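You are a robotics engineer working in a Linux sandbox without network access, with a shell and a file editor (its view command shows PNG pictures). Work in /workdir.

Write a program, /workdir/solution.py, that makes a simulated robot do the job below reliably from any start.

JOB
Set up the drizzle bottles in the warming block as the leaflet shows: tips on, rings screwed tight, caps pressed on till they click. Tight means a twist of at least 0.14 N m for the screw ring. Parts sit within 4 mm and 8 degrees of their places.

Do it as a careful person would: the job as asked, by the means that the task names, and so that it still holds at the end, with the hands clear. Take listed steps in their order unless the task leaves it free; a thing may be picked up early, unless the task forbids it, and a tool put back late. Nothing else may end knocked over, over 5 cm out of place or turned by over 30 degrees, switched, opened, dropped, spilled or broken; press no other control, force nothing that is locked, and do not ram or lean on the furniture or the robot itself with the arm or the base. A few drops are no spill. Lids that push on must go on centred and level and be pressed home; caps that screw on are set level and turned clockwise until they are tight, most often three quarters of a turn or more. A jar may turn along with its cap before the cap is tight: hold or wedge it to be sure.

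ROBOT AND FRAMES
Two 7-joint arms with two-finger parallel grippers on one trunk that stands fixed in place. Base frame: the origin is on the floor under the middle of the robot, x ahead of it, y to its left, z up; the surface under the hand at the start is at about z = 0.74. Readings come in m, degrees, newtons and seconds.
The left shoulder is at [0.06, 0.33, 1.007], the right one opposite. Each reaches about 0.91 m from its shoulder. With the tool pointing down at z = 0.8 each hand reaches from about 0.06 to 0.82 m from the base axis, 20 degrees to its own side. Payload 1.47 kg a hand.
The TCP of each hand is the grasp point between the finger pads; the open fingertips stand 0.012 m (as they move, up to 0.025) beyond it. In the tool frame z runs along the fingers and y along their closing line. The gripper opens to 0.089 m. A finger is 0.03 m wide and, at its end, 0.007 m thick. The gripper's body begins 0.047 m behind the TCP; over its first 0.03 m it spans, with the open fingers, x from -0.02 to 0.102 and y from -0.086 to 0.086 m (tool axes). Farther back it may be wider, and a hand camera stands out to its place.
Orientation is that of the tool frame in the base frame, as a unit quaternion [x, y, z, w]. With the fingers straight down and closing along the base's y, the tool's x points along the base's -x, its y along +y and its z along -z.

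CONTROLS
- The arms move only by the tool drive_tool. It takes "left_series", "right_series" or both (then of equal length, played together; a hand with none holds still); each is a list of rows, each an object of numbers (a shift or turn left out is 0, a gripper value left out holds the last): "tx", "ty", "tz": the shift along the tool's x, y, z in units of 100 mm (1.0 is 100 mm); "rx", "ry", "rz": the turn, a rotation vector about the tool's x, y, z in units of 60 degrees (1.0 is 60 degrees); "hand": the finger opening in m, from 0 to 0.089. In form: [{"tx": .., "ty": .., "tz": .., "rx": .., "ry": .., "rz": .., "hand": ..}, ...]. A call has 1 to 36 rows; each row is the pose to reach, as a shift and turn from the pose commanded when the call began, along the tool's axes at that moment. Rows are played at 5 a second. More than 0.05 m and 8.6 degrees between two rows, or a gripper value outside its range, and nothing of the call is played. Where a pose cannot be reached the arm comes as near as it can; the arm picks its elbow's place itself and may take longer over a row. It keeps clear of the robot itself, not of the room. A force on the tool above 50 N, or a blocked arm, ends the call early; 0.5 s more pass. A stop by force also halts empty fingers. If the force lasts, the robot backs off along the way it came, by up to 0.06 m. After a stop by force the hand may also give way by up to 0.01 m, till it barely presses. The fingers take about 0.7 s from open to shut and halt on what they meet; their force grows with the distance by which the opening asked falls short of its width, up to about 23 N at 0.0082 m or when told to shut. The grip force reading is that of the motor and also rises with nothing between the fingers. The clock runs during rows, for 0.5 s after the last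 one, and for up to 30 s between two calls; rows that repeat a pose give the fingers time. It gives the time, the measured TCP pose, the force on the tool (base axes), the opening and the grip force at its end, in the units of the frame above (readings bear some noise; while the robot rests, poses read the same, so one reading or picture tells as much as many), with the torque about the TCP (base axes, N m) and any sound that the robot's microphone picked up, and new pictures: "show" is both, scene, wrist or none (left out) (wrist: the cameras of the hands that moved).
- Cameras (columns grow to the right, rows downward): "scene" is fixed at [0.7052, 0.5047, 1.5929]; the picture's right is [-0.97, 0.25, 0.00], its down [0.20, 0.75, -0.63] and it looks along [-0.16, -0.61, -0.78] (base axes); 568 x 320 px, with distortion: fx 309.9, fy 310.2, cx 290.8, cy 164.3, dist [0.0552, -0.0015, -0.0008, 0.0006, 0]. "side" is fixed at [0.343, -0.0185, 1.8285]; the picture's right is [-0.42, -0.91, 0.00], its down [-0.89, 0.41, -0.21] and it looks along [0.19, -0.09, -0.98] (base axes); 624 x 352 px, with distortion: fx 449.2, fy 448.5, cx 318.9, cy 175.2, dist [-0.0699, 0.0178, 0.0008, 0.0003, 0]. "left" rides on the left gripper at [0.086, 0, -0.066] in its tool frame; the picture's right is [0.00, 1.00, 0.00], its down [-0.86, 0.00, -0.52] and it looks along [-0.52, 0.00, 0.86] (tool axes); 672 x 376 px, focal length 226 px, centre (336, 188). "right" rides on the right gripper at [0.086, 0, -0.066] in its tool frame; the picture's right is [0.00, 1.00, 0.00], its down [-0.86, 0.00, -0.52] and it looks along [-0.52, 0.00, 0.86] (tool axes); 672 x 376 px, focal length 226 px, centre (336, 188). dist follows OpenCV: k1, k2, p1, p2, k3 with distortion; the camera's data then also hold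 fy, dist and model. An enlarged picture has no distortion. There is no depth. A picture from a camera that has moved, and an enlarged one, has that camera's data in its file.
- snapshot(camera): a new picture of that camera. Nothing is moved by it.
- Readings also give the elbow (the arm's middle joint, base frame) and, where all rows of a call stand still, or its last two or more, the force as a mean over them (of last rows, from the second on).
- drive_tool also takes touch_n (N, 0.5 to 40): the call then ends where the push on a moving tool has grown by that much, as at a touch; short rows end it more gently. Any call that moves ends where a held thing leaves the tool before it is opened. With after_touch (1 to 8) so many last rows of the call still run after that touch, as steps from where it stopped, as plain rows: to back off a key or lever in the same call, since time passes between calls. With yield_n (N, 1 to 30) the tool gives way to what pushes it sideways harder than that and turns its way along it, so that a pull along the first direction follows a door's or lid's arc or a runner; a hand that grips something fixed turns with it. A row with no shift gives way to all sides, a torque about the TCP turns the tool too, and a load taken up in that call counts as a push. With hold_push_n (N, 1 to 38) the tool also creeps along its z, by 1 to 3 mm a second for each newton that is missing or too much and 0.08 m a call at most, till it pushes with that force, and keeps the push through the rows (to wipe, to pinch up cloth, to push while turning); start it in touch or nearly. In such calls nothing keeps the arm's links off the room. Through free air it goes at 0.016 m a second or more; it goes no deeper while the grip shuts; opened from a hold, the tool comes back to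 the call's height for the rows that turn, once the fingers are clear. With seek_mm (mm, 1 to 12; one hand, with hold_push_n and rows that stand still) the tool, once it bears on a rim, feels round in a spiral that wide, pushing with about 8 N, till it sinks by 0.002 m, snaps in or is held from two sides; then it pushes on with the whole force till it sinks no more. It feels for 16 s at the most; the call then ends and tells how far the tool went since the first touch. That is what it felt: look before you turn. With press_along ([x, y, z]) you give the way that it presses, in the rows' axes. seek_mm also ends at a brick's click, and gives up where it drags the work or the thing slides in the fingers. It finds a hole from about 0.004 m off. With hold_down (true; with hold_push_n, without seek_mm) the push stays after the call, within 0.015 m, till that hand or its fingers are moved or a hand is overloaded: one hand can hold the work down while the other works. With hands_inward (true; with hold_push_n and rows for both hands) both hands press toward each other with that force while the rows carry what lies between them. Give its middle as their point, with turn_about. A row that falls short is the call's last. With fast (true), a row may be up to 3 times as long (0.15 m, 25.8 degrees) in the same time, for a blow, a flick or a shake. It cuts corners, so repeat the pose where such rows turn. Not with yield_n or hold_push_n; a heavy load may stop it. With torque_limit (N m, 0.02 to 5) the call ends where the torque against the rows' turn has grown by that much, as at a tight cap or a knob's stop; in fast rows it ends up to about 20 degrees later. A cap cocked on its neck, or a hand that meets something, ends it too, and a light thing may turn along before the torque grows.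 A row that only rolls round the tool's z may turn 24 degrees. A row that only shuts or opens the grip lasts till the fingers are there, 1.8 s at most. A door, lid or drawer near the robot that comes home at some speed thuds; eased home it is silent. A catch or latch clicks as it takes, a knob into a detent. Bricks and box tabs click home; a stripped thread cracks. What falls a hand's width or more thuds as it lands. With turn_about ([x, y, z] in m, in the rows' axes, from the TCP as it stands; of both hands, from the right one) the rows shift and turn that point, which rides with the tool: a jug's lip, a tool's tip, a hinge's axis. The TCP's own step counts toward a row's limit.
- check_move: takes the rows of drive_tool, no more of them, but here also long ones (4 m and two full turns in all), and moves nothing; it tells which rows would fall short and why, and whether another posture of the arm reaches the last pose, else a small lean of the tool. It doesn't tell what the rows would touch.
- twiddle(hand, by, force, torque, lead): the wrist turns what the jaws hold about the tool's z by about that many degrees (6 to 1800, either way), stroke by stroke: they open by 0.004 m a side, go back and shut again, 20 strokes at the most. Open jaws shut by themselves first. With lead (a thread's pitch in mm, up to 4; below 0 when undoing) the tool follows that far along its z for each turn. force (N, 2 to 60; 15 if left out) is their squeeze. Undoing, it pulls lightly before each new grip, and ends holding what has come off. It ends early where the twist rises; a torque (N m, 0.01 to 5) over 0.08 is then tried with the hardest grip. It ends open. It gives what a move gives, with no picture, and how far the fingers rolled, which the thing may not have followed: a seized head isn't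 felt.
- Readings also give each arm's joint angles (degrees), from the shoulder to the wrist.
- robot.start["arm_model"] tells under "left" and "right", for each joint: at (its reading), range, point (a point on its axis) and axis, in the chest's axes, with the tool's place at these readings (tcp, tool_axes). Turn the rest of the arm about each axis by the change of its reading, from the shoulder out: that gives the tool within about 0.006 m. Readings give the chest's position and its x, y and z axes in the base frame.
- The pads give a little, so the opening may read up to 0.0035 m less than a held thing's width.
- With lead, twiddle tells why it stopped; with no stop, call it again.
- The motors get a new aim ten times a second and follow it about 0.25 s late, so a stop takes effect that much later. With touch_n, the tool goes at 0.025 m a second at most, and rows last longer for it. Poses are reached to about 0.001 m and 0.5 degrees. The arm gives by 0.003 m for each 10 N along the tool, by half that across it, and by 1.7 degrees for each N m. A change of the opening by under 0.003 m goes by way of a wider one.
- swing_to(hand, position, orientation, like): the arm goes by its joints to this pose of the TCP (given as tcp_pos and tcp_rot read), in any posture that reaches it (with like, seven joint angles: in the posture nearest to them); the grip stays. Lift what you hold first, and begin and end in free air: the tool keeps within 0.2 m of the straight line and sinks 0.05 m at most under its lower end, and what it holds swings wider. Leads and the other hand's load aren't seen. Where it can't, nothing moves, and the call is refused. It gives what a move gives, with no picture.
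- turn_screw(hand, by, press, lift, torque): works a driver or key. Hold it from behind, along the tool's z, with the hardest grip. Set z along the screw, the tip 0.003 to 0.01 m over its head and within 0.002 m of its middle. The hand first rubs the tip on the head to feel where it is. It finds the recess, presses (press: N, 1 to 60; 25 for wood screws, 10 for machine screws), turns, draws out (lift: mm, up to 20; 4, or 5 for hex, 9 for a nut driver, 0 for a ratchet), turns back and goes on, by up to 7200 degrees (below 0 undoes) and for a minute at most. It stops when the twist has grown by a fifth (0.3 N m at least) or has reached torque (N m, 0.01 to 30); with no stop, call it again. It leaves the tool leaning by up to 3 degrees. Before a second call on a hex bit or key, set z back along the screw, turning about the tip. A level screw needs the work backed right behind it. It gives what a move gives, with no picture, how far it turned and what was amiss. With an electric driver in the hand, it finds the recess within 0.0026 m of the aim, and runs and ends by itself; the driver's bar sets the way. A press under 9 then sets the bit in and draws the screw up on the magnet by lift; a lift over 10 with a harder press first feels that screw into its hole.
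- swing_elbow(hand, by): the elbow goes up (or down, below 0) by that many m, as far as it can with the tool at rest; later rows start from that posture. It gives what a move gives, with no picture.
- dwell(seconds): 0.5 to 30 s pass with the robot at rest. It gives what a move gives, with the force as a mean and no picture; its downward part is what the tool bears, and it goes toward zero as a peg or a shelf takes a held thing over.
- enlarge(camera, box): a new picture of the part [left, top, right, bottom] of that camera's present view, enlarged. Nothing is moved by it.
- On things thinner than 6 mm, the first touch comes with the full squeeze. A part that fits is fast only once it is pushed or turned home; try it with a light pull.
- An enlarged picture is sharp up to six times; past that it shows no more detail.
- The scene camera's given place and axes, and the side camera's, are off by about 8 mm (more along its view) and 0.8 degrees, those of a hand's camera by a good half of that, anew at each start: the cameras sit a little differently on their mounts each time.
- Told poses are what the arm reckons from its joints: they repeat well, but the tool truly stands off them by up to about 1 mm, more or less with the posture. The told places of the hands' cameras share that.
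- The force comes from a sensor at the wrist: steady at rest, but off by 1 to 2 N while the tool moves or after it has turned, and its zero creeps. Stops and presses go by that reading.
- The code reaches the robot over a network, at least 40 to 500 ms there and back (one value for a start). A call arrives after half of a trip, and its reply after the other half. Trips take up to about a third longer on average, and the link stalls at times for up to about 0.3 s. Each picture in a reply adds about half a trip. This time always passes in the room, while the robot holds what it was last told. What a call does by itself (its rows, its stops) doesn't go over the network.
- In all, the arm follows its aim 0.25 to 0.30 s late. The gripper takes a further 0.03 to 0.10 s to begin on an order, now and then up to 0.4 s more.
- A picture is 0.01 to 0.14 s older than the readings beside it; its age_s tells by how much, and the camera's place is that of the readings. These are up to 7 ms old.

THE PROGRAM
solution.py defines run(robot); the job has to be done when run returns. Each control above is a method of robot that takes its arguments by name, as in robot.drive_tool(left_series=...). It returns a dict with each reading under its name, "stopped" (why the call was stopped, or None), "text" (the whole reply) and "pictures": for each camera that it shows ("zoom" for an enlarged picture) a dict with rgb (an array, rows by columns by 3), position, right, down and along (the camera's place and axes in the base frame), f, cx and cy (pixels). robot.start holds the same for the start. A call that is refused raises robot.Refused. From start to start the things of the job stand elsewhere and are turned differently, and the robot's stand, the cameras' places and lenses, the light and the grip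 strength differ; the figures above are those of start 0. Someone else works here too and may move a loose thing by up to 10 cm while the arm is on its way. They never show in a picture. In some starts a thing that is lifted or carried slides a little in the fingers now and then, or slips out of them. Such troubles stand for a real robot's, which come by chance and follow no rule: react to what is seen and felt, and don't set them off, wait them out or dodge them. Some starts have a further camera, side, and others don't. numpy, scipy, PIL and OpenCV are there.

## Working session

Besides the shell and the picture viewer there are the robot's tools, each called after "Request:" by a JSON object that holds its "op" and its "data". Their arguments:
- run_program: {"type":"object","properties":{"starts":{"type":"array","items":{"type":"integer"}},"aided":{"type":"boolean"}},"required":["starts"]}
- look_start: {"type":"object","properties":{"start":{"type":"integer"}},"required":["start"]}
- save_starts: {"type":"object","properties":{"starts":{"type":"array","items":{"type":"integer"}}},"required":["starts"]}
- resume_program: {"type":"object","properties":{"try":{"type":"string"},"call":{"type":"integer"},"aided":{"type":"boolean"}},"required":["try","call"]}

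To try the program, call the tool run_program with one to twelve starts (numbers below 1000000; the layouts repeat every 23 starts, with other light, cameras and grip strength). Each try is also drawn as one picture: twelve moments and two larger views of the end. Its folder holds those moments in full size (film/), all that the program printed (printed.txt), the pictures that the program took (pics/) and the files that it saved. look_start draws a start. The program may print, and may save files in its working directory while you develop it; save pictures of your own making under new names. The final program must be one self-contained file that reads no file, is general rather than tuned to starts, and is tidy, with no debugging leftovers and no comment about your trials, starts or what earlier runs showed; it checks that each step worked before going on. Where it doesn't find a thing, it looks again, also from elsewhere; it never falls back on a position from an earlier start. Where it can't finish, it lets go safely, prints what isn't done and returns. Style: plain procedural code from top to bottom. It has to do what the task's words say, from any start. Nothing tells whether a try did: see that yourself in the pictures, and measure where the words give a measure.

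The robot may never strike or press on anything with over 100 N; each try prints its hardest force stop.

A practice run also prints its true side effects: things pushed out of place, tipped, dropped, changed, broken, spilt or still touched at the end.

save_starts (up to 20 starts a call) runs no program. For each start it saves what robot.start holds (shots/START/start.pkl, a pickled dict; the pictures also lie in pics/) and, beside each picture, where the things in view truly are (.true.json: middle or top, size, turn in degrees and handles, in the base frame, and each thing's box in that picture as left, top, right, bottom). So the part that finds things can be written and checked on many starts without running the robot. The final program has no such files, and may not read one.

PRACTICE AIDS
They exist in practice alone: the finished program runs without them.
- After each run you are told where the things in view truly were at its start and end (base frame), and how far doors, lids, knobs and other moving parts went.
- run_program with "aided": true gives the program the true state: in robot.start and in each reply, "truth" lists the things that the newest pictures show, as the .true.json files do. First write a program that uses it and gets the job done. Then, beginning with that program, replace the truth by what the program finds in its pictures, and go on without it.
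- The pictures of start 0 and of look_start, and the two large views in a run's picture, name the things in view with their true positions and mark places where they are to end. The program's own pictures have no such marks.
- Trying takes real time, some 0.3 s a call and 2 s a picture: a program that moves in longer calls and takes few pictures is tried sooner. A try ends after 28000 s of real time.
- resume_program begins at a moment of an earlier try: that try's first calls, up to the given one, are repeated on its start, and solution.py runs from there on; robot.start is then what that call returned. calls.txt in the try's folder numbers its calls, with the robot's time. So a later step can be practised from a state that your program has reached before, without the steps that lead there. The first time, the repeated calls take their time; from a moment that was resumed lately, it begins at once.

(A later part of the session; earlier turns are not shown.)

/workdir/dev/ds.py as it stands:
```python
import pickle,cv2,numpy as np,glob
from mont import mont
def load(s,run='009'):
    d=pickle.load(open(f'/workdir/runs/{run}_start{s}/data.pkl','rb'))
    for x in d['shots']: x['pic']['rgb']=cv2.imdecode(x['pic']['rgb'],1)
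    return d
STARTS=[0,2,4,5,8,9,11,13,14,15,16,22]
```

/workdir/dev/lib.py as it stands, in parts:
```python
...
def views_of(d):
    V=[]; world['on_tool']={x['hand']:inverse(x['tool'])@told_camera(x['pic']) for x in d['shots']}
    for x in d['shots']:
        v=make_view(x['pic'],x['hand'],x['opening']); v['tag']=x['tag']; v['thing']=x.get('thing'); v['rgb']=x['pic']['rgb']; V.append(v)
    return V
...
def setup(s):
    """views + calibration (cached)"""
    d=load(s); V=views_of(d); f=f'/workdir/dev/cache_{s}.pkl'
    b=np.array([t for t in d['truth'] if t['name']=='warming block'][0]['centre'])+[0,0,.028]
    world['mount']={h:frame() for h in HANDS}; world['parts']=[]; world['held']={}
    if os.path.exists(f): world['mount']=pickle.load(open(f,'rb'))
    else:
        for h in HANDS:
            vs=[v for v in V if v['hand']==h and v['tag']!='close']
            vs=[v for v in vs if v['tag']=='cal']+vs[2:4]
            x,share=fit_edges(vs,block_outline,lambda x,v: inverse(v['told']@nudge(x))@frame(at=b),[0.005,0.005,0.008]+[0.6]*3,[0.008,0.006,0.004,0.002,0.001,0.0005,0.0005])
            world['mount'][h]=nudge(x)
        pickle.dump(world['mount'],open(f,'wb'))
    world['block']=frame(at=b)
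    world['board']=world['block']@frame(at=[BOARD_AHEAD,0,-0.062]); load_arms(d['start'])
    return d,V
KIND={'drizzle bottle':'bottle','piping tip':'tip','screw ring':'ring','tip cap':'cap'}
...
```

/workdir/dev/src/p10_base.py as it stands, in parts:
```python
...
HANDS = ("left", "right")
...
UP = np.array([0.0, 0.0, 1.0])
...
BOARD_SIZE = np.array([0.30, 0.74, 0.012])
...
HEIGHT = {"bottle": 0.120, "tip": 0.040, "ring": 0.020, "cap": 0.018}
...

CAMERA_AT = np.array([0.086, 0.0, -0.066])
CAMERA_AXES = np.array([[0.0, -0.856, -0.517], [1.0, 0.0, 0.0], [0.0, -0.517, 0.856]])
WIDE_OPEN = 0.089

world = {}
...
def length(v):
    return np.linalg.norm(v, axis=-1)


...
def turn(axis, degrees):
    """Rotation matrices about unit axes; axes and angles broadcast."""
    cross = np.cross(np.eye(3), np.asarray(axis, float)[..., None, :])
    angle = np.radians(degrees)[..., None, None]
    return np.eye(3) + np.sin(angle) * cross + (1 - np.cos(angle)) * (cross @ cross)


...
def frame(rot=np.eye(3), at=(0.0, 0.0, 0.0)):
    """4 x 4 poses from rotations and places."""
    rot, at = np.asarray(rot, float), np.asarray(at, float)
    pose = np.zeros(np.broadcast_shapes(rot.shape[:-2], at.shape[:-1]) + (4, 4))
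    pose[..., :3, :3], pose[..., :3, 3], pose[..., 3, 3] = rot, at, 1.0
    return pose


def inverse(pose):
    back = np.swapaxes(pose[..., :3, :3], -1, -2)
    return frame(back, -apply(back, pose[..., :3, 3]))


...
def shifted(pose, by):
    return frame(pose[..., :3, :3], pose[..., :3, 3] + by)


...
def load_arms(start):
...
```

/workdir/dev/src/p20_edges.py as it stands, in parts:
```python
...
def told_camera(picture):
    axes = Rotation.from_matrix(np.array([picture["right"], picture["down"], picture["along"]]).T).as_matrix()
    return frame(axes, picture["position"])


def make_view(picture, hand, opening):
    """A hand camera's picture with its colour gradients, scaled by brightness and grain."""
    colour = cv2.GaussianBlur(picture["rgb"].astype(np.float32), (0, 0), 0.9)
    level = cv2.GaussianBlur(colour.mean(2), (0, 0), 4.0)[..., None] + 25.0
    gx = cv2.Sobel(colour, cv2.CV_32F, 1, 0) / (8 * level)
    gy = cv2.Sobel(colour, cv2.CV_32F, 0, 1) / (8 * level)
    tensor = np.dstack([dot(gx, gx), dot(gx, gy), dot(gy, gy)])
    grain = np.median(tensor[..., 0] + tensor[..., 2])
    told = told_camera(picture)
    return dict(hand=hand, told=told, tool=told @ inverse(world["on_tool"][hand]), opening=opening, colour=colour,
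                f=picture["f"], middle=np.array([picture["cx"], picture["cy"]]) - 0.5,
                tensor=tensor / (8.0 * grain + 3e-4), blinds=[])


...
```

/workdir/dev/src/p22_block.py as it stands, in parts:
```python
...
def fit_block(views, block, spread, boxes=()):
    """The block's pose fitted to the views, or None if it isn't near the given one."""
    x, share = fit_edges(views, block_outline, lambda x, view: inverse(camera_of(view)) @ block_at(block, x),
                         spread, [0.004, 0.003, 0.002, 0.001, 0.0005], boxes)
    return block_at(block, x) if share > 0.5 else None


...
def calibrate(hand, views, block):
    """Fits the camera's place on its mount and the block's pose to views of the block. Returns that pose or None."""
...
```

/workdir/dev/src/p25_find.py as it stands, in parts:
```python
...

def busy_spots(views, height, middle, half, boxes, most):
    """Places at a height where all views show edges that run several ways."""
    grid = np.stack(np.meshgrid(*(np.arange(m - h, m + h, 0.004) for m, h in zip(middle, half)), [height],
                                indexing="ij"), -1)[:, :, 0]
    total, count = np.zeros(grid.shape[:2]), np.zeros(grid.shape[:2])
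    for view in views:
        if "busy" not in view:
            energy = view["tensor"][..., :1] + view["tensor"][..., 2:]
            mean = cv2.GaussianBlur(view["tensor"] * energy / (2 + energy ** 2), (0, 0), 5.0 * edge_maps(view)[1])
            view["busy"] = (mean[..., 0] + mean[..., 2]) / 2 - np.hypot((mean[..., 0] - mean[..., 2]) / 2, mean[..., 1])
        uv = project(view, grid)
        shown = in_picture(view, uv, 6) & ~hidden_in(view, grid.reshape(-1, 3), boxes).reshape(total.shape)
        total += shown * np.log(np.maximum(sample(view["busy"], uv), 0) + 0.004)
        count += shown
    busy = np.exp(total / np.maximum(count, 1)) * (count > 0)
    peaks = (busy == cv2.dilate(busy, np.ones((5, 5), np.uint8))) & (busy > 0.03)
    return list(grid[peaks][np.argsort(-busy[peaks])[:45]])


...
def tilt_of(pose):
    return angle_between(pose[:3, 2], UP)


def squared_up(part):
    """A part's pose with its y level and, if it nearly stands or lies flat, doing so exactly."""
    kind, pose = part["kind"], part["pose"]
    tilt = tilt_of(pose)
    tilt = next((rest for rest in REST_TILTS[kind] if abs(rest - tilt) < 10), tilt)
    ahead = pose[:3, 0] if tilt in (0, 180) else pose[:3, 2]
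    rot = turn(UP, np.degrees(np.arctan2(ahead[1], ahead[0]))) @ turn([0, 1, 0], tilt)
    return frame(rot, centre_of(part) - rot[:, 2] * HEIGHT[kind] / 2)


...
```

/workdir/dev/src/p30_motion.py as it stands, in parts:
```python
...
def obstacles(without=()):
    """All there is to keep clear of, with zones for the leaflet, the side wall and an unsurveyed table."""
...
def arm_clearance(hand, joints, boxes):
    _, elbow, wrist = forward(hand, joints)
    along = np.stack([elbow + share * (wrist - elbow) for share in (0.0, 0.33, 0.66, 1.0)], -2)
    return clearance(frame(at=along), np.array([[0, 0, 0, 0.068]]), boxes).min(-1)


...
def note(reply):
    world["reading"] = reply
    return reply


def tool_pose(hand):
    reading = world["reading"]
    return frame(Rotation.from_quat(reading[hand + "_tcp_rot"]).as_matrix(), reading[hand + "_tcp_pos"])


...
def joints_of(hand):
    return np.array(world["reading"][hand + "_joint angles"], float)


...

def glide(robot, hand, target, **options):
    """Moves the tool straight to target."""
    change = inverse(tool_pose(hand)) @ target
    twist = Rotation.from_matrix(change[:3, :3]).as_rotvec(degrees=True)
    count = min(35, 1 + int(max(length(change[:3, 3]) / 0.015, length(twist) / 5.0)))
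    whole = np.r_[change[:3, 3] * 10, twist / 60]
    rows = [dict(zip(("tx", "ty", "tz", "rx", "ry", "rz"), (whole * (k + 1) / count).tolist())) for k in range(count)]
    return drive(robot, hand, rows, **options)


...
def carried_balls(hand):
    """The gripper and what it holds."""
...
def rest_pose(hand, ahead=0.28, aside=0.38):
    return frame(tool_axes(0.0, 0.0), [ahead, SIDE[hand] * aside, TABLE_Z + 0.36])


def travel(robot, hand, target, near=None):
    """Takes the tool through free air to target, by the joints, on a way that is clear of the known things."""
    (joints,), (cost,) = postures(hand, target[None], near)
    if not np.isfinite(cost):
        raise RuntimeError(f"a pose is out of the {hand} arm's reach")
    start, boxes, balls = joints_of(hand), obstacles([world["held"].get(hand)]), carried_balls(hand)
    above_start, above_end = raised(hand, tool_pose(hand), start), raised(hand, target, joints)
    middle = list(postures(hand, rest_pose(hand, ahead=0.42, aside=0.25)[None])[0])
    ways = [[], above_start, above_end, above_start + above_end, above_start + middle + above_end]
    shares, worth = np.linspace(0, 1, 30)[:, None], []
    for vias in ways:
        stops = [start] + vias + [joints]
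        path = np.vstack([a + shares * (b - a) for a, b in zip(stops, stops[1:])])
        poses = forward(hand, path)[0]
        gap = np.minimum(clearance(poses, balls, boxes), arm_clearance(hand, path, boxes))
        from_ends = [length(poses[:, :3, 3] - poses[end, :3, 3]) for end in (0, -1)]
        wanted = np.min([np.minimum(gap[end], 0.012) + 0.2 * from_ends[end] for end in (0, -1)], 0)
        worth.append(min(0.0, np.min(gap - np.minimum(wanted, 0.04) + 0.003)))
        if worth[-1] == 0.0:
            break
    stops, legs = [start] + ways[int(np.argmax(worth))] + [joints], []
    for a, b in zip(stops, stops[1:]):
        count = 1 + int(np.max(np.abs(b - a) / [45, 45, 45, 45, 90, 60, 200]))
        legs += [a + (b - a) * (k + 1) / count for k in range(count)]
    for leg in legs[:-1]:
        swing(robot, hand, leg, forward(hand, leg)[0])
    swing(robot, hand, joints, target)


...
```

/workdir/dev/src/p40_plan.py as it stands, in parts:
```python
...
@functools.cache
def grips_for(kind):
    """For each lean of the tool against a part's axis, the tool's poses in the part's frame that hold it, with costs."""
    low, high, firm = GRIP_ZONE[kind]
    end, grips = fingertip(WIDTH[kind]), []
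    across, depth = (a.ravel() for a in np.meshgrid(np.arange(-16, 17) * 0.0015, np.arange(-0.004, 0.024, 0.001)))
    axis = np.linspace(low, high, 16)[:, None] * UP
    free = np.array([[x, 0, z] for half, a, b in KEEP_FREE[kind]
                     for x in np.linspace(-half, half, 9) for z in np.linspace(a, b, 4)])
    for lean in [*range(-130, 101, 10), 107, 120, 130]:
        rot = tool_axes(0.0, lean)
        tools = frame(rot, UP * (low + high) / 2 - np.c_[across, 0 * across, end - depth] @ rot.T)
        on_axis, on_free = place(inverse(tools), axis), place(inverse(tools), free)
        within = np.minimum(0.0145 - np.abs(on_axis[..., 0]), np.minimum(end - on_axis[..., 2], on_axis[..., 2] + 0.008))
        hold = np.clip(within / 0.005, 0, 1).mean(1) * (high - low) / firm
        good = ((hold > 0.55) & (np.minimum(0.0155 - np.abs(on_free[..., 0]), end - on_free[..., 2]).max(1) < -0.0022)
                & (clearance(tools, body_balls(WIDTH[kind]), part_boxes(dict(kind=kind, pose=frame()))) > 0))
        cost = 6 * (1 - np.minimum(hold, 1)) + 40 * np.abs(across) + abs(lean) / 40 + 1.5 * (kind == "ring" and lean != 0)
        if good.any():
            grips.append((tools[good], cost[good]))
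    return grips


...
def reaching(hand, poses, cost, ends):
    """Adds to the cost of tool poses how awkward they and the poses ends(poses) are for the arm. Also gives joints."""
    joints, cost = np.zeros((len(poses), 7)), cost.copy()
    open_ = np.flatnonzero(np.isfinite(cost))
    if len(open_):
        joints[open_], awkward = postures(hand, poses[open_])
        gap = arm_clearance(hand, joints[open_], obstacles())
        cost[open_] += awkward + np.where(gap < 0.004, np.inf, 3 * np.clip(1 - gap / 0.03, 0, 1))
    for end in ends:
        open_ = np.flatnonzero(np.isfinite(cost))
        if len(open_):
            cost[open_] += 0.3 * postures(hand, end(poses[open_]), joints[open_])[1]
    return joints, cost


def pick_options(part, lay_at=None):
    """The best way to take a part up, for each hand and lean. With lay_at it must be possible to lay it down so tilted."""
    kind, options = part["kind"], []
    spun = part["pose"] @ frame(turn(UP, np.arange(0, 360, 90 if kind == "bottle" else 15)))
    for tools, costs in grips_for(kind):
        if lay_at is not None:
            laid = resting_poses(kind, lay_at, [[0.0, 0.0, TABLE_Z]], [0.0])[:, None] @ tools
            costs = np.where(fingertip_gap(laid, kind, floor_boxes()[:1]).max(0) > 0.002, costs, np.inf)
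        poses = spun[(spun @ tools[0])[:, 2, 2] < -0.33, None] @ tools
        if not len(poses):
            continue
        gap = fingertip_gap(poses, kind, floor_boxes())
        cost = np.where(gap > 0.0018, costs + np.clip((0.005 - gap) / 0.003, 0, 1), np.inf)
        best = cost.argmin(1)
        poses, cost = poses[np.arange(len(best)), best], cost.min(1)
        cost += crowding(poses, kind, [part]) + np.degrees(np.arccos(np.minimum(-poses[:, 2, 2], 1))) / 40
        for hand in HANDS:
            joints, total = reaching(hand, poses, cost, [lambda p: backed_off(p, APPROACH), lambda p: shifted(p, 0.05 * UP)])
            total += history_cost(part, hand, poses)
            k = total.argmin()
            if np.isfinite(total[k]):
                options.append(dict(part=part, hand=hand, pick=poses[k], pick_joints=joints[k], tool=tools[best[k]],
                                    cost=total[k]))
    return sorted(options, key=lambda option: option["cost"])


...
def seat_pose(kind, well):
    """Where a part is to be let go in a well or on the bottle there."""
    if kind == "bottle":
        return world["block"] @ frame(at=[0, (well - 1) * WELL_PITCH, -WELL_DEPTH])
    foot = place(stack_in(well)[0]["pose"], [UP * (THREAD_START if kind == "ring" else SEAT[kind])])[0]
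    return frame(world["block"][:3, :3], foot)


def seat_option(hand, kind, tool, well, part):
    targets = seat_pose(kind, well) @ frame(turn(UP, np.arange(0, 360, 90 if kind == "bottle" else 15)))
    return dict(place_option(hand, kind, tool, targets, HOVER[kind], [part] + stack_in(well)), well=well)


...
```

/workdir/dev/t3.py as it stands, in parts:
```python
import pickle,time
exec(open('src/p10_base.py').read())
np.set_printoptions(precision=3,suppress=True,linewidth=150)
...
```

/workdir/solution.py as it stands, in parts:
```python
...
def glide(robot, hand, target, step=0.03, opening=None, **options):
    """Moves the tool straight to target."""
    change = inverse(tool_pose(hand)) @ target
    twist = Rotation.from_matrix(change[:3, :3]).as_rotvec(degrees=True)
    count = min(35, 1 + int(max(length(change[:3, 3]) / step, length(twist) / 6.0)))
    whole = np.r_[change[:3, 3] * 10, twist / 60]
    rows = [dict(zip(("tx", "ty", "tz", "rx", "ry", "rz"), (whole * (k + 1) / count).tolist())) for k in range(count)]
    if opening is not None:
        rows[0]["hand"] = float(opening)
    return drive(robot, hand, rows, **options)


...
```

```bash
cd /workdir/dev; export OMP_NUM_THREADS=1 OPENBLAS_NUM_THREADS=1; awk '/^== 4 /,/^== 6 /' t1.txt | cut -c1-110; awk '/^== 8 /,/^== 9 /' t1.txt | cut -c1-110; awk '/^== 3 /,/^== 4 /' t1.txt | grep -E "cap|block"; awk '/^== 7 /,/^== 8 /' t1.txt | grep -E "cap|block"
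cat > t16.py <<'EOF'
from lib import *
for kind in HEIGHT:
    print(kind)
    for tools,costs in grips_for(kind):
        k=costs.argmin(); t=tools[k]
        beta=np.degrees(np.arctan2(t[0,2],-t[2,2]))
        print(f"  b{beta:.0f} n{len(tools)} c{costs[k]:.2f} tcp {t[:3,3]*1000}",end=';')
    print()
EOF
python t16.py
```

```text
== 4 ['scene', 'right', 'left', 'side'] [0.37, 0.1277, 1.1021] [0.4369, -0.1548, 1.0216] [-0.0001, 0.0, 1.0069
   drizzle bottle [0.646, 0.352, 0.812] [0.044, 0.044, 0.12] 174.0 0 [0.752, 0.872] 
   drizzle bottle [0.656, 0.201, 0.812] [0.044, 0.044, 0.12] 25.0 0 [0.752, 0.872] 
   drizzle bottle [0.757, 0.332, 0.812] [0.044, 0.044, 0.12] -3.0 0 [0.752, 0.872] 
   drizzle set pa [0.675, 0.03, 0.746] [0.74, 0.3, 0.012] -90.0 0 [0.74, 0.752] 
   piping tip     [0.511, -0.161, 0.76] [0.025, 0.025, 0.04] -35.0 0 [0.74, 0.78] 
   piping tip     [0.614, -0.293, 0.772] [0.025, 0.025, 0.04] 175.0 0 [0.752, 0.792] 
   piping tip     [0.803, 0.085, 0.772] [0.025, 0.025, 0.04] 39.0 0 [0.752, 0.792] 
   screw ring     [0.518, 0.115, 0.759] [0.036, 0.036, 0.02] 53.0 40 [0.735, 0.783] 
   screw ring     [0.598, -0.132, 0.762] [0.036, 0.036, 0.02] 127.0 0 [0.752, 0.772] 
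   screw ring     [0.697, -0.269, 0.762] [0.036, 0.036, 0.02] 172.0 0 [0.752, 0.772] 
   tip cap        [0.621, -0.248, 0.761] [0.014, 0.014, 0.018] -105.0 0 [0.752, 0.77] 
   tip cap        [0.631, -0.388, 0.749] [0.014, 0.014, 0.018] 27.0 0 [0.74, 0.758] 
   tip cap        [0.682, 0.023, 0.761] [0.014, 0.014, 0.018] 82.0 0 [0.752, 0.77] 
   warming block  [0.615, 0.03, 0.78] [0.236, 0.08, 0.056] -90.0 0 [0.752, 0.808] 
== 5 ['scene', 'right', 'left', 'side'] [0.3749, 0.1138, 1.1096] [0.4216, -0.1905, 1.0746] [-0.0001, -0.0, 1.0
   drizzle bottle [0.532, 0.088, 0.812] [0.044, 0.044, 0.12] 151.0 0 [0.752, 0.872] 
   drizzle bottle [0.708, 0.072, 0.812] [0.044, 0.044, 0.12] 169.0 0 [0.752, 0.872] 
   drizzle bottle [0.723, 0.308, 0.812] [0.044, 0.044, 0.12] -19.0 0 [0.752, 0.872] 
   piping tip     [0.492, -0.18, 0.76] [0.025, 0.025, 0.04] -179.0 0 [0.74, 0.78] 
   piping tip     [0.587, -0.201, 0.772] [0.025, 0.025, 0.04] -45.0 0 [0.752, 0.792] 
   piping tip     [0.727, -0.086, 0.772] [0.025, 0.025, 0.04] -143.0 0 [0.752, 0.792] 
   screw ring     [0.489, -0.269, 0.75] [0.036, 0.036, 0.02] 6.0 0 [0.74, 0.76] 
   screw ring     [0.668, -0.256, 0.762] [0.036, 0.036, 0.02] 77.0 0 [0.752, 0.772] 
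   screw ring     [0.79, 0.062, 0.762] [0.036, 0.036, 0.02] -17.0 0 [0.752, 0.772] 
   tip cap        [0.492, -0.221, 0.749] [0.014, 0.014, 0.018] 23.0 180 [0.74, 0.758] 
   tip cap        [0.536, -0.078, 0.761] [0.014, 0.014, 0.018] -29.0 0 [0.752, 0.77] 
   tip cap        [0.761, -0.226, 0.761] [0.014, 0.014, 0.018] -25.0 0 [0.752, 0.77] 
   warming block  [0.615, 0.03, 0.78] [0.236, 0.08, 0.056] -90.0 0 [0.752, 0.808] 
== 6 ['scene', 'right', 'left', 'side'] [0.3634, 0.1452, 1.0832] [0.3654, -0.141, 1.0912] [-0.0002, -0.0001, 1
== 8 ['scene', 'right', 'left', 'side'] [0.3676, 0.1331, 1.0768] [0.3521, -0.1718, 1.1072] [-0.0, -0.0, 1.0069
   drizzle bottle [0.599, 0.26, 0.812] [0.044, 0.044, 0.12] 14.0 0 [0.752, 0.872] 
   drizzle bottle [0.812, 0.276, 0.812] [0.044, 0.044, 0.12] 29.0 0 [0.752, 0.872] 
   drizzle bottle [0.819, 0.103, 0.812] [0.044, 0.044, 0.12] -15.0 0 [0.752, 0.872] 
   piping tip     [0.521, -0.152, 0.76] [0.025, 0.025, 0.04] 111.0 0 [0.74, 0.78] 
   piping tip     [0.523, -0.09, 0.76] [0.025, 0.025, 0.04] -82.0 0 [0.74, 0.78] 
   piping tip     [0.539, 0.114, 0.748] [0.025, 0.025, 0.04] 65.0 108 [0.73, 0.767] 
   screw ring     [0.578, -0.163, 0.762] [0.036, 0.036, 0.02] 3.0 0 [0.752, 0.772] 
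   screw ring     [0.714, -0.214, 0.762] [0.036, 0.036, 0.02] -143.0 0 [0.752, 0.772] 
   screw ring     [0.856, -0.225, 0.762] [0.036, 0.036, 0.02] 24.0 0 [0.752, 0.772] 
   tip cap        [0.524, 0.138, 0.749] [0.014, 0.014, 0.018] -10.0 0 [0.74, 0.758] 
   tip cap        [0.57, -0.3, 0.749] [0.014, 0.014, 0.018] -178.0 0 [0.74, 0.758] 
   tip cap        [0.692, -0.303, 0.747] [0.014, 0.014, 0.018] -178.0 92 [0.737, 0.757] 
   warming block  [0.665, 0.08, 0.78] [0.236, 0.08, 0.056] -90.0 0 [0.752, 0.808] 
== 9 ['scene', 'right', 'left', 'side'] [0.3835, 0.0781, 1.1111] [0.5615, -0.3446, 1.0353] [0.0, -0.0001, 1.00
   tip cap        [0.632, -0.158, 0.761] [0.014, 0.014, 0.018] -18.0 0 [0.752, 0.77] 
   tip cap        [0.684, 0.069, 0.761] [0.014, 0.014, 0.018] 172.0 0 [0.752, 0.77] 
   tip cap        [0.71, -0.235, 0.761] [0.014, 0.014, 0.018] 26.0 0 [0.752, 0.77] 
   warming block  [0.615, 0.08, 0.78] [0.236, 0.08, 0.056] -90.0 0 [0.752, 0.808] 
   tip cap        [0.432, -0.15, 0.749] [0.014, 0.014, 0.018] -123.0 0 [0.74, 0.758] 
   tip cap        [0.631, 0.092, 0.761] [0.014, 0.014, 0.018] -4.0 0 [0.752, 0.77] 
   tip cap        [0.635, -0.193, 0.761] [0.014, 0.014, 0.018] 33.0 0 [0.752, 0.77] 
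   warming block  [0.565, 0.08, 0.78] [0.236, 0.08, 0.056] -90.0 0 [0.752, 0.808] 
bottle
  b-110 n15 c5.65 tcp [17.56  0.   74.17];  b-100 n126 c2.93 tcp [15.04  0.   69.49];  b-90 n245 c2.31 tcp [18.69  0.   64.5 ];  b-80 n245 c2.06 tcp [18.14  0.   67.72];  b-70 n210 c1.87 tcp [16.53  0.   72.21];  b-60 n213 c1.56 tcp [14.57  0.   73.14];  b-50 n201 c1.25 tcp [12.78  0.   73.73];  b-40 n173 c1.00 tcp [11.37  0.   76.55];  b-30 n186 c0.75 tcp [ 8.84  0.   78.32];  b-20 n191 c0.50 tcp [ 6.05  0.   79.62];  b-10 n190 c0.25 tcp [ 3.07  0.   80.42];  b0 n181 c0.00 tcp [ 0.    0.   80.69];  b10 n190 c0.25 tcp [-3.07  0.   80.42];  b20 n191 c0.50 tcp [-6.05  0.   79.62];  b30 n186 c0.75 tcp [-8.84  0.   78.32];  b40 n173 c1.00 tcp [-11.37   0.    76.55];  b50 n201 c1.25 tcp [-12.78   0.    73.73];  b60 n213 c1.56 tcp [-14.57   0.    73.14];  b70 n210 c1.87 tcp [-16.53   0.    72.21];  b80 n245 c2.06 tcp [-18.14   0.    67.72];  b90 n245 c2.31 tcp [-18.69   0.    64.5 ];  b100 n126 c2.93 tcp [-15.04   0.    69.49];  b107 n62 c4.58 tcp [-15.12   0.    72.49];
tip
  b-110 n17 c5.91 tcp [20.84  0.   15.78];  b-100 n38 c4.48 tcp [11.21  0.   19.21];  b-90 n60 c3.11 tcp [19.26  0.   19.5 ];  b-80 n41 c3.98 tcp [17.87  0.   24.34];  b-70 n23 c3.73 tcp [14.94  0.   27.21];  b-60 n2 c3.59 tcp [13.28  0.   30.52];  b-50 n3 c3.23 tcp [ 8.58  0.   31.86];  b-40 n3 c2.98 tcp [ 5.12  0.   33.77];  b-30 n3 c2.93 tcp [ 0.74  0.   34.28];  b-20 n31 c2.07 tcp [-2.25  0.   33.51];  b-10 n45 c1.39 tcp [ 3.87  0.   30.93];  b0 n75 c0.00 tcp [ 0.    0.   29.27];  b10 n45 c1.39 tcp [-3.87  0.   30.93];  b20 n31 c2.07 tcp [ 2.25  0.   33.51];  b30 n3 c2.93 tcp [-0.74  0.   34.28];  b40 n3 c2.98 tcp [-5.12  0.   33.77];  b50 n3 c3.23 tcp [-8.58  0.   31.86];  b60 n2 c3.59 tcp [-13.28   0.    30.52];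  b70 n23 c3.73 tcp [-14.94   0.    27.21];  b80 n41 c3.98 tcp [-17.87   0.    24.34];  b90 n60 c3.11 tcp [-19.26   0.    19.5 ];  b100 n38 c4.48 tcp [-11.21   0.    19.21];  b107 n17 c5.82 tcp [-18.55   0.    17.45];
ring
  b-110 n57 c4.68 tcp [19.19  0.   14.69];  b-100 n140 c4.24 tcp [21.33  0.   12.83];  b-90 n212 c3.81 tcp [21.6  0.  12. ];  b-80 n186 c3.56 tcp [21.01  0.   15.73];  b-70 n143 c3.37 tcp [18.33  0.   20.36];  b-60 n135 c3.06 tcp [17.09  0.   22.1 ];  b-50 n121 c2.75 tcp [15.78  0.   23.74];  b-40 n124 c2.50 tcp [13.24  0.   26.28];  b-30 n152 c2.25 tcp [10.3   0.   28.34];  b-20 n162 c2.00 tcp [ 6.7   0.   28.92];  b-10 n206 c1.75 tcp [ 3.4  0.  29.8];  b0 n245 c0.00 tcp [ 0.   0.  30.1];  b10 n206 c1.75 tcp [-3.4  0.  29.8];  b20 n162 c2.00 tcp [-6.7   0.   28.92];  b30 n152 c2.25 tcp [-10.3    0.    28.34];  b40 n124 c2.50 tcp [-13.24   0.    26.28];  b50 n121 c2.75 tcp [-15.78   0.    23.74];  b60 n135 c3.06 tcp [-17.09   0.    22.1 ];  b70 n143 c3.37 tcp [-18.33   0.    20.36];  b80 n186 c3.56 tcp [-21.01   0.    15.73];  b90 n212 c3.81 tcp [-21.6   0.   12. ];  b100 n140 c4.24 tcp [-21.33   0.    12.83];  b107 n93 c4.54 tcp [-20.42   0.    13.67];
cap
  b-130 n33 c5.06 tcp [10.17  0.   16.13];  b-120 n53 c3.67 tcp [19.29  0.    9.99];  b-110 n77 c3.11 tcp [21.13  0.   10.89];  b-100 n122 c2.74 tcp [21.93  0.   11.23];  b-90 n125 c2.49 tcp [21.21  0.   15.  ];  b-80 n128 c2.24 tcp [19.85  0.   18.59];  b-70 n97 c1.99 tcp [17.88  0.   21.89];  b-60 n82 c1.74 tcp [15.37  0.   24.8 ];  b-50 n69 c1.49 tcp [12.39  0.   27.23];  b-40 n63 c1.24 tcp [ 8.39  0.   28.34];  b-30 n98 c0.75 tcp [10.1  0.  26.5];  b-20 n115 c0.50 tcp [ 6.91  0.   27.99];  b-10 n145 c0.25 tcp [ 3.51  0.   28.9 ];  b0 n160 c0.00 tcp [ 0.    0.   29.21];  b10 n145 c0.25 tcp [-3.51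  0.   28.9 ];  b20 n115 c0.50 tcp [-6.91  0.   27.99];  b30 n98 c0.75 tcp [-10.1   0.   26.5];  b40 n63 c1.24 tcp [-8.39  0.   28.34];  b50 n69 c1.49 tcp [-12.39   0.    27.23];  b60 n82 c1.74 tcp [-15.37   0.    24.8 ];  b70 n97 c1.99 tcp [-17.88   0.    21.89];  b80 n128 c2.24 tcp [-19.85   0.    18.59];  b90 n125 c2.49 tcp [-21.21   0.    15.  ];  b100 n122 c2.74 tcp [-21.93   0.    11.23];  b107 n99 c2.97 tcp [-21.52   0.    10.26];  b120 n53 c3.67 tcp [-19.29   0.     9.99];  b130 n33 c5.06 tcp [-10.17   0.    16.13];
```

```bash
cd /workdir/dev; export OMP_NUM_THREADS=1 OPENBLAS_NUM_THREADS=1
cat >> lib.py <<'EOF'
import json
def truth_world(s,rng=np.random.default_rng(0)):
    st=pickle.load(open(f'/workdir/shots/{s}/start.pkl','rb')); load_arms(st); note(st)
    T={}
    for f in glob.glob(f'/workdir/shots/{s}/pics/*.true.json'):
        j=json.load(open(f)); j=j if isinstance(j,list) else j.get('things',j)
        for t in j: T[t['name'],tuple(t['centre'])]=t
    T=list(T.values())
    b=np.array([t for t in T if t['name']=='warming block'][0]['centre'])+[0,0,.028]
    world.update(block=frame(at=b),parts=[],held={},failed=[],surveyed=True); world['board']=world['block']@frame(at=[0.06,0,-0.062])
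    for t in T:
        if t['name'] in KIND:
            k=KIND[t['name']]; yaw=t['yaw'] if t['tilt']==0 else rng.uniform(0,360); c=np.array(t['centre'])
            if 10<t['tilt']<60:
                e=c[:2]-world['board'][:2,3]; o=np.abs(e)-BOARD_SIZE[:2]/2; i=o.argmax(); yaw=np.degrees(np.arctan2(*(np.eye(2)[i]*np.sign(e))[::-1]))
            if s==8 and t['tilt']==92: yaw=90
            R=turn(UP,yaw)@turn([0,1,0],t['tilt'])
            world['parts'].append(dict(kind=k,pose=frame(R,c-R[:,2]*HEIGHT[k]/2),well=None))
def seat_all(kinds):
    for k in kinds:
        for w,p in enumerate([p for p in world['parts'] if p['kind']==k]):
            p['pose']=shifted(seat_pose(k,w),-0.009*UP*(k=='ring')); p['well']=w
EOF
cat > t17.py <<'EOF'
from lib import *
for s in (5,8):
    truth_world(s); seat_all(['bottle','tip','ring'])
    p=max([p for p in world['parts'] if p['kind']=='cap'],key=lambda p:tilt_of(p['pose']))
    for o in pick_options(p):
        t=o['tool']; print(o['hand'],f"b{np.degrees(np.arctan2(t[0,2],-t[2,2])):.0f} c{o['cost']:.1f}",[round(float(seat_option(o['hand'],'cap',t,w,p)['cost']),1) for w in range(3)],o['pick'][:3,2],o['pick_joints'].round())
    print(world['arms']['right']['range'].T)
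EOF
python t17.py
```

```text
[[-175. -116. -175.   -3. -175.  -95. -175.]
 [ 175.  118.  175.  181.  175.  178.  175.]]
[[-175. -116. -175.   -3. -175.  -95. -175.]
 [ 175.  118.  175.  181.  175.  178.  175.]]
```

```bash
cd /workdir; ls runs | head -30 | tr '\n' ' '; echo; for r in 005 006 007 008; do for d in runs/${r}_*; do echo == $d; ls $d | tr '\n' ' '; echo; done; done; grep -h -i -A3 "twiddle\|rolled" runs/00[5-8]_*/printed.txt | cut -c1-260 | head -50
cd dev; python - <<'EOF'
from lib import *
for s in range(0,23,4):
    st=pickle.load(open(f'/workdir/shots/{s}/start.pkl','rb')); note(st)
    for h in HANDS:
        m=inverse(tool_pose(h))@told_camera(st['pictures'][h]); print(s,h,m[:3,3]*1e3,m[:3,2]*100,st['pictures'][h]['f'],st['pictures'][h]['cx'],st['pictures'][h]['cy'],st['pictures'][h]['rgb'].shape)
EOF
```

```text
003_start0 004_start0 005_start0 006_start0 007_start0 008_start0 008_start11 008_start8 008_start9 009_start0 009_start11 009_start13 009_start14 009_start15 009_start16 009_start2 009_start22 009_start4 009_start5 009_start8 009_start9 
== runs/005_start0
bh.pkl bh.png calls.txt film film.png pics printed.txt rh.pkl rh.png rh2.pkl rh2.png solution.py th.pkl th.png th2.pkl th2.png 
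== runs/006_start0
calls.txt ch.pkl ch.png ch2.pkl ch2.png film film.png pics printed.txt solution.py 
== runs/007_start0
calls.txt film film.png g1.pkl g1.png g1z.pkl g1z.png g2.pkl g2.png g2z.pkl g2z.png g3z.pkl g3z.png pics printed.txt solution.py 
== runs/008_start0
calls.txt film film.png pics printed.txt solution.py 
== runs/008_start11
calls.txt film film.png pics printed.txt solution.py 
== runs/008_start8
calls.txt film film.png pics printed.txt solution.py 
== runs/008_start9
calls.txt film film.png pics printed.txt solution.py 
fingers rolled: 880.0
strokes: 6
   TRUTH screw ring [0.565, -0.02, 0.878] -176.0 0 {}
rh2 [261, 162, 408, 310] 574.8 339.8 66.1 (376, 672, 3)
--
   | clock: 160.9 | fingers rolled: 720.0 | strokes: 5 ['stopped', 'text', 'clock', 'fingers rolled', 'strokes', 'truth', 'pictures']
[0.564, -0.019, 0.8928] [-0.02, -0.05, 0.0] [-0.4, 0.2, 0.2]
   TRUTH screw ring [0.565, -0.02, 0.874] -175.0 0 {}
   TRUTH drizzle bottle [0.565, -0.02, 0.826] 178.0 0 {}
   | clock: 182.5 | fingers rolled: 11.0 | strokes: 2 | stopped: the twist at the wrist rose to the torque asked for ['stopped', 'text', 'clock', 'fingers rolled', 'strokes', 'truth', 'pictures']
[0.5642, -0.0191, 0.8928] [-0.11, -0.03, 0.01] [-0.3, 0.7, 1.1]
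   TRUTH screw ring [0.565, -0.019, 0.874] 164.0 0 {}
   TRUTH drizzle bottle [0.565, -0.019, 0.826] -179.0 0 {}
0 left [ 86.4  -0.2 -66.5] [-51.71   0.02  85.59] 226.2 336.0 188.0 (376, 672, 3)
0 right [ 85.7    0.63 -65.4 ] [-51.72  -0.07  85.58] 226.2 336.0 188.0 (376, 672, 3)
4 left [ 86.1   0.  -66.4] [-51.7    0.21  85.6 ] 226.2 336.0 188.0 (376, 672, 3)
4 right [ 87.37   0.28 -65.37] [-51.69   0.14  85.6 ] 226.2 336.0 188.0 (376, 672, 3)
8 left [ 86.1    0.12 -66.4 ] [-51.71  -0.03  85.59] 226.2 336.0 188.0 (376, 672, 3)
8 right [ 87.5    0.23 -65.1 ] [-51.73  -0.07  85.58] 226.2 336.0 188.0 (376, 672, 3)
12 left [ 86.4   0.2 -66.8] [-51.72  -0.02  85.59] 226.2 336.0 188.0 (376, 672, 3)
12 right [ 87.07  -0.6  -65.17] [-51.64  -0.03  85.63] 226.2 336.0 188.0 (376, 672, 3)
16 left [ 84.9    0.17 -64.  ] [-51.61  -0.09  85.65] 226.2 336.0 188.0 (376, 672, 3)
16 right [ 85.9  -0.7 -65.2] [-51.66  -0.01  85.62] 226.2 336.0 188.0 (376, 672, 3)
20 left [ 86.27  -0.1  -66.17] [-51.62  -0.12  85.65] 226.2 336.0 188.0 (376, 672, 3)
20 right [ 87.33  -0.08 -65.63] [-51.67  -0.23  85.62] 226.2 336.0 188.0 (376, 672, 3)
```

```bash
cd /workdir/dev; python - <<'EOF'
from lib import *
for s in (4,16):
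    d=load(s)
    for h in HANDS:
        M=np.array([(inverse(x['tool'])@told_camera(x['pic']))[:3,3]*1e3 for x in d['shots'] if x['hand']==h]); print(s,h,M.mean(0),M.std(0))
EOF
cut -c1-330 ../runs/005_start0/printed.txt | sed -n 1,200p | grep -v TRUTH | tail -28; grep -v TRUTH ../runs/006_start0/printed.txt | cut -c1-330 | tail -22
```

```text
4 left [ 86.57  -0.06 -66.32] [0.42 0.42 0.44]
4 right [ 85.76  -0.41 -65.45] [0.66 0.59 0.47]
16 left [ 84.74  -0.33 -63.79] [0.28 0.37 0.33]
16 right [ 86.64   0.61 -65.43] [0.54 0.59 0.33]
right go [ 0.565 -0.02   0.94 ] -> [0.565, -0.0206, 0.9399] F [0.5, 0.4, 0.2] open 0.0356 22.8 None
right go [ 0.565 -0.02   0.87 ] -> [0.5651, -0.0199, 0.9] F [-0.5, 0.3, 0.7] open 0.0348 22.5 stopped in row 2 (right hand): the force on the tool changed by as much as was asked; the commanded pose now lies on the row's line, as far along as the tool got
   | clock: 48.5 | right joints allow a turn about the tool's z of: [0.0, -350.0] | stopped in row 2 (right hand): the force on the tool changed by as much as was asked; the commanded pose now lies on the row's line, as far along as the tool got ['stopped', 'text', 'clock', "right joints allow a turn about the tool's z of", 'sto
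clock: 109.8
left_tcp_pos: [0.4499, 0.2498, 1.0501]
left_tcp_rot: [0.002, 1.0, -0.001, 0.0]
left_ft_force: [0.1, 0.1, -0.2]
left_mean force: [0.07, 0.04, -0.12]
left_ft_torque: [-0.03, 0.01, 0.0]
left_opening: 0.0596
left_gripper_force: 0.1
left_joint angles: [11.1, -15.8, 0.4, 119.5, 0.2, 76.2, -168.7]
left_elbow: [0.0309, 0.335, 1.303]
right_tcp_pos: [0.5645, -0.0195, 0.8955]
right_tcp_rot: [-0.171, 0.985, 0.002, 0.006]
right_ft_force: [-0.4, 0.1, 0.3]
right_mean force: [-0.23, 0.07, 0.24]
right_ft_torque: [-0.02, -0.05, 0.0]
right_opening: 0.0532
right_gripper_force: 0.1
right_joint angles: [-95.8, -66.2, 93.0, 88.6, 66.4, 87.3, 157.0]
right_elbow: [0.1389, -0.0681, 1.1229]
chest position: [0.0, 0.0001, 1.0071]
chest axes: [[1.0, 0.0, 0.0], [0.0, 1.0, 0.0], [0.0, 0.0, 1.0]]
fingers rolled: 880.0
strokes: 6
rh2 [261, 162, 408, 310] 574.8 339.8 66.1 (376, 672, 3)
right go [ 0.565 -0.02   1.   ] -> [0.5651, -0.0197, 1.0002] F [-0.3, 0.4, 0.4] open 0.0532 0.1 None
   | clock: 160.9 | fingers rolled: 720.0 | strokes: 5 ['stopped', 'text', 'clock', 'fingers rolled', 'strokes', 'truth', 'pictures']
[0.564, -0.019, 0.8928] [-0.02, -0.05, 0.0] [-0.4, 0.2, 0.2]
   | clock: 182.5 | fingers rolled: 11.0 | strokes: 2 | stopped: the twist at the wrist rose to the torque asked for ['stopped', 'text', 'clock', 'fingers rolled', 'strokes', 'truth', 'pictures']
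[0.5642, -0.0191, 0.8928] [-0.11, -0.03, 0.01] [-0.3, 0.7, 1.1]
right go [ 0.565 -0.02   1.   ] -> [0.5652, -0.0199, 1.0007] F [-0.4, 0.8, 0.8] open 0.0524 0.1 None
right go [ 0.496 -0.282  0.95 ] -> [0.4955, -0.2822, 0.9501] F [0.0, 0.3, -0.3] open 0.0524 0.0 None
right go [ 0.496 -0.282  0.782] -> [0.496, -0.2821, 0.7817] F [0.0, 0.2, 0.0] open 0.0405 0.1 None
right grip 0.0 0.0143 23.2 [-0.3, 0.0, 0.1] None
right go [ 0.496 -0.282  0.98 ] -> [0.4951, -0.2822, 0.9801] F [-0.2, 0.0, -0.4] open 0.0143 22.5 None
right go [ 0.565 -0.02   0.98 ] -> [0.566, -0.0192, 0.9802] F [-0.2, -0.5, 0.2] open 0.0143 22.9 None
right go [ 0.565 -0.02   0.955] -> [0.5654, -0.0205, 0.9551] F [0.5, -0.2, 0.2] open 0.0143 23.2 None
right go [ 0.565 -0.02   0.955] -> [0.5652, -0.0206, 0.9549] F [-0.1, 0.3, 0.2] open 0.0141 22.9 None
right go [ 0.565 -0.02   0.93 ] -> [0.5642, -0.0197, 0.9398] F [0.2, 0.4, 0.7] open 0.0141 22.3 stopped in row 1 (right hand): the force on the tool changed by as much as was asked; the commanded pose now lies on the row's line, as far along as the tool got
   | clock: 200.1 | right joints allow a turn about the tool's z of: [0.0, -350.0] | heard: snap | stopped in row 1 (right hand): the force on the tool changed by as much as was asked; the commanded pose now lies on the row's line, as far along as the tool got ['stopped', 'text', 'clock', "right joints allow a turn about the too
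   | clock: 202.5 | right joints allow a turn about the tool's z of: [0.0, -350.0] ['stopped', 'text', 'clock', "right joints allow a turn about the tool's z of", 'truth', 'pictures']
[0.5649, -0.0195, 0.9397] [-1.4, 0.2, 9.2]
   | clock: 205.0 | right joints allow a turn about the tool's z of: [0.0, -350.0] ['stopped', 'text', 'clock', "right joints allow a turn about the tool's z of", 'truth', 'pictures']
[0.5654, -0.0195, 0.9374] [-2.4, 0.1, 18.9]
right grip 0.04 0.04 0.1 [0.1, -0.1, 0.0] None
right go [ 0.565 -0.02   1.   ] -> [0.5653, -0.0203, 0.987] F [0.0, 0.4, -0.2] open 0.04 0.1 None
```

```bash
cd /workdir/dev; python - <<'EOF'
from lib import *
np.set_printoptions(precision=5)
d=load(4)
for x in [x for x in d['shots'] if x['hand']=='right'][:12]:
    m=inverse(x['tool'])@told_camera(x['pic']); print(x['tag'],x['pic']['position'],x['tool'][:3,3],np.round(m[:3,3]*1e3,1),np.round(Rotation.from_matrix(CAMERA_AXES.T@m[:3,:3]).as_rotvec(degrees=True),2))
print({k:v for k,v in x['pic'].items() if k!='rgb'})
EOF
```

```text
survey [ 0.5339 -0.2712  1.1896] [ 0.4715 -0.2712  1.1017] [ 85.3  -0.3 -66. ] [ 0.01 -0.02 -0.11]
survey [ 0.7041 -0.2497  1.1895] [ 0.6419 -0.2495  1.1018] [ 85.    0.1 -65.8] [ 0.02 -0.04  0.  ]
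survey [0.6846 0.0104 1.1893] [0.6223 0.0101 1.102 ] [ 85.    0.  -65.4] [ 0.05 -0.23 -0.19]
survey [ 0.5139 -0.0104  1.1895] [ 0.4513 -0.0101  1.1015] [ 85.7  -0.  -65.7] [-0.09 -0.17  0.  ]
cal [0.5493 0.0406 1.0562] [ 0.6236 -0.0054  0.9906] [ 87.5  -0.4 -65.5] [0.08 0.14 0.08]
cal [0.6777 0.0416 1.0559] [ 0.6064 -0.0055  0.9905] [ 85.5  -0.9 -65.3] [ 0.06  0.08 -0.15]
cal [ 0.5119 -0.0667  1.0374] [ 0.5015 -0.0742  0.9306] [ 84.9  -0.7 -66.1] [-0.09 -0.13 -0.01]
cal [ 0.6249 -0.076   1.0551] [0.6141 0.0093 0.991 ] [ 86.    1.  -64.1] [-0.15  0.1  -0.05]
close [ 0.5382 -0.0794  0.9756] [ 0.5104 -0.161   0.9097] [ 86.3  -0.8 -65.8] [ 0.14 -0.04 -0.02]
close [ 0.6727 -0.3553  0.987 ] [ 0.6139 -0.2931  0.9219] [ 85.5   0.3 -65.3] [-0.02  0.13 -0.16]
close [0.7051 0.0365 0.9915] [0.6484 0.0037 0.9061] [ 85.4  -0.5 -65.5] [-0.04 -0.01 -0.14]
close [ 0.7452 -0.1981  0.9768] [ 0.6971 -0.2694  0.9116] [ 86.   -1.  -65.2] [ 0.03 -0.01  0.02]
{'position': array([ 0.7452, -0.1981,  0.9768]), 'right': array([ 0.8243, -0.5661, -0.0045]), 'down': array([-0.4829, -0.7071,  0.5164]), 'along': array([-0.2955, -0.4235, -0.8563]), 'f': 966.6, 'cx': 338.1, 'cy': 350.4, 'age_s': 0.019}
```

```bash
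cd /workdir/dev; export OMP_NUM_THREADS=1 OPENBLAS_NUM_THREADS=1; cat > t18.py <<'EOF'
from lib import *
NOM=frame(Rotation.from_matrix(CAMERA_AXES).as_matrix(),CAMERA_AT)
for s in (0,4,5,9,13,16):
    d,V=setup(s); b=world['block'].copy()
    for v,x in zip(V,d['shots']): v['t0']=v['told']; v['t1']=x['tool']@NOM
    for h in HANDS:
        txt=f'{s} {h[0]} '
        for key in ('t0','t1'):
            for v in V: v['told']=v[key]
            vs=[v for v in V if v['hand']==h and v['tag']!='close']; vs=[v for v in vs if v['tag']=='cal']+vs[2:4]
            B=calibrate(h,vs,b); E=[]
            for v in vs:
                f=fit_block([v],B,[0.003,0.003,0.00001,0.01])
                if f is not None: E.append((f[:2,3]-B[:2,3])*1e3)
            m=world['mount'][h]
            txt+=f"| {key} off{(B[:3,3]-b[:3,3])*1e3} rms {np.sqrt(np.mean(np.square(E))):.2f} mount{m[:3,3]*1e3}"
        print(txt)
EOF
python t18.py
```

```text
0 l | t0 off[-0.03  0.05 -0.49] rms 0.19 mount[ 1.92 -1.62  1.69]| t1 off[ 0.1   0.24 -0.4 ] rms 0.22 mount[ 2.68 -2.25  0.86]
0 r | t0 off[-0.12  0.7   0.83] rms 0.53 mount[-0.61  2.26 -3.65]| t1 off[-0.78  0.32  1.96] rms 0.61 mount[ 0.34  2.47 -4.  ]
4 l | t0 off[0.06 0.7  0.43] rms 0.10 mount[ 4.13 -2.62 -1.86]| t1 off[-0.42  0.44 -0.14] rms 0.21 mount[ 4.69 -3.37 -1.98]
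4 r | t0 off[0.1  0.88 0.39] rms 0.18 mount[  1.97  -2.52 -11.2 ]| t1 off[1.52 0.08 2.18] rms 0.12 mount[  4.11  -1.17 -11.77]
5 l | t0 off[ 1.02 -0.07  0.97] rms 0.10 mount[ 4.   -0.43 -8.04]| t1 off[0.78 0.03 0.7 ] rms 0.16 mount[ 4.75 -1.1  -8.54]
5 r | t0 off[-0.75  2.17 -0.23] rms 0.18 mount[-0.93  2.85 -4.09]| t1 off[-0.27  0.96 -0.21] rms 0.37 mount[ 0.1   3.86 -3.  ]
9 l | t0 off[-0.4  -0.1   0.74] rms 0.09 mount[ 4.73  1.73 -2.42]| t1 off[-0.29  0.12  0.16] rms 0.09 mount[ 4.79  0.77 -2.49]
9 r | t0 off[ 0.04  0.89 -1.17] rms 0.10 mount[-3.67 -0.7  11.44]| t1 off[-0.06  0.02 -0.24] rms 0.15 mount[-3.56 -1.88 10.65]
13 l | t0 off[1.87 0.91 0.07] rms 0.02 mount[-2.35 -7.19 10.16]| t1 off[2.79 1.21 0.04] rms 0.02 mount[-2.94 -7.9   9.75]
13 r | t0 off[ 0.42 -0.26  0.41] rms 0.55 mount[-5.4   6.29  6.11]| t1 off[-0.17  0.12  0.6 ] rms 0.18 mount[-5.23  4.45  5.75]
16 l | t0 off[-0.4   0.48  0.48] rms 0.14 mount[ -1.23  -0.43 -13.46]| t1 off[-0.18  0.32 -0.14] rms 0.25 mount[  0.4   -4.12 -11.28]
16 r | t0 off[ 0.38 -0.59 -0.3 ] rms 0.23 mount[4.04 0.92 4.71]| t1 off[-0.05  0.32  0.42] rms 0.22 mount[3.37 0.11 4.14]
```

```bash
cd /workdir/dev; python - <<'EOF'
import re
def sub(f,a,b,n=1):
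    s=open(f).read(); assert s.count(a)>=1,(f,a); open(f,'w').write(s.replace(a,b) if n==0 else s.replace(a,b,n))
f='src/p10_base.py'
sub(f,'''CAMERA_AT = np.array([0.086, 0.0, -0.066])
CAMERA_AXES = np.array([[0.0, -0.856, -0.517], [1.0, 0.0, 0.0], [0.0, -0.517, 0.856]])
''','''CAMERA_ON_TOOL = np.array([[0.0, -0.856, -0.517, 0.086], [1.0, 0.0, 0.0, 0.0], [0.0, -0.517, 0.856, -0.066],
                           [0.0, 0.0, 0.0, 1.0]])
''')
f='src/p20_edges.py'
sub(f,'def make_view(picture, hand, opening):','def make_view(picture, hand, tool, opening):')
sub(f,'''    told = told_camera(picture)
    return dict(hand=hand, told=told, tool=told @ inverse(world["on_tool"][hand]), opening=opening, colour=colour,''','''    return dict(hand=hand, told=told_camera(picture), tool=tool, opening=opening, colour=colour,''')
f='src/p25_find.py'
sub(f,'def squared_up(part):','def squared_up(part, within=10):')
sub(f,'abs(rest - tilt) < 10), tilt)','abs(rest - tilt) < within), tilt)')
sub(f,'def busy_spots(views, height, middle, half, boxes, most):','def busy_spots(views, height, middle, half, boxes, most):')
sub(f,'[:45]])','[:most]])')
f='src/p30_motion.py'
sub(f,'''def glide(robot, hand, target, **options):
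    """Moves the tool straight to target."""''','''def glide(robot, hand, target, step=0.015, **options):
    """Moves the tool straight to target."""''')
sub(f,'length(change[:3, 3]) / 0.015','length(change[:3, 3]) / step')
sub(f,'''joints_of(hand), obstacles([world["held"].get(hand)]), carried_balls(hand)''','''joints_of(hand), obstacles() + [idle_hand_box(hand)], carried_balls(hand)''')
sub(f,'''def travel(''','''def idle_hand_box(hand):
    """The room that the other hand takes up while this one works."""
    return frame(at=rest_pose(hand)[:3, 3] * [1, -1, 1] + 0.17 * UP), [0.09, 0.08, 0.19]


def travel(''')
f='src/p40_plan.py'
sub(f,'''def grips_for(kind):
    """For each lean of the tool against a part's axis, the tool's poses in the part's frame that hold it, with costs."""''','''def grips_for(kind, seating):
    """For each lean of the tool against a part's axis, the tool's poses in the part's frame that hold it, with costs.

    For seating, the fingers must also leave room for what the part goes on."""''')
sub(f,'''    for lean in [*range(-130, 101, 10), 107, 120, 130]:''','''    free = free if seating else np.vstack([free[free[:, 2] > 0], -UP])
    for lean in [*range(-170, 101, 10), 107, *range(120, 181, 10)]:''')
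sub(f,'''np.minimum(0.0155 - np.abs(on_free[..., 0]), end - on_free[..., 2]).max(1) < -0.0022)''','''np.minimum(0.0155 - np.abs(on_free[..., 0]), end - on_free[..., 2]).max(1) < -0.0022)''')
sub(f,'for tools, costs in grips_for(kind):','for tools, costs in grips_for(kind, lay_at is None):')
sub(f,'arm_clearance(hand, joints[open_], obstacles())','arm_clearance(hand, joints[open_], obstacles() + [idle_hand_box(hand)])')
f='lib.py'
sub(f,"V=[]; world['on_tool']={x['hand']:inverse(x['tool'])@told_camera(x['pic']) for x in d['shots']}","V=[]")
sub(f,"make_view(x['pic'],x['hand'],x['opening'])","make_view(x['pic'],x['hand'],x['tool'],x['opening'])")
sub(f,"world['held']={}","world['held']={}; world['mirages']=[]")
EOF
grep -n "free" src/p40_plan.py | head -20
```

```text
11:# What the fingers must leave free of a part and of its seat: (half width, from, to) along its axis.
27:    free = np.array([[x, 0, z] for half, a, b in KEEP_FREE[kind]
29:    free = free if seating else np.vstack([free[free[:, 2] > 0], -UP])
33:        on_axis, on_free = place(inverse(tools), axis), place(inverse(tools), free)
36:        good = ((hold > 0.55) & (np.minimum(0.0155 - np.abs(on_free[..., 0]), end - on_free[..., 2]).max(1) < -0.0022)
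160:def free_spots(part):
176:    targets = resting_poses(part["kind"], tilt, free_spots(part), np.arange(0, 360 if tilt else 180, 30))
```

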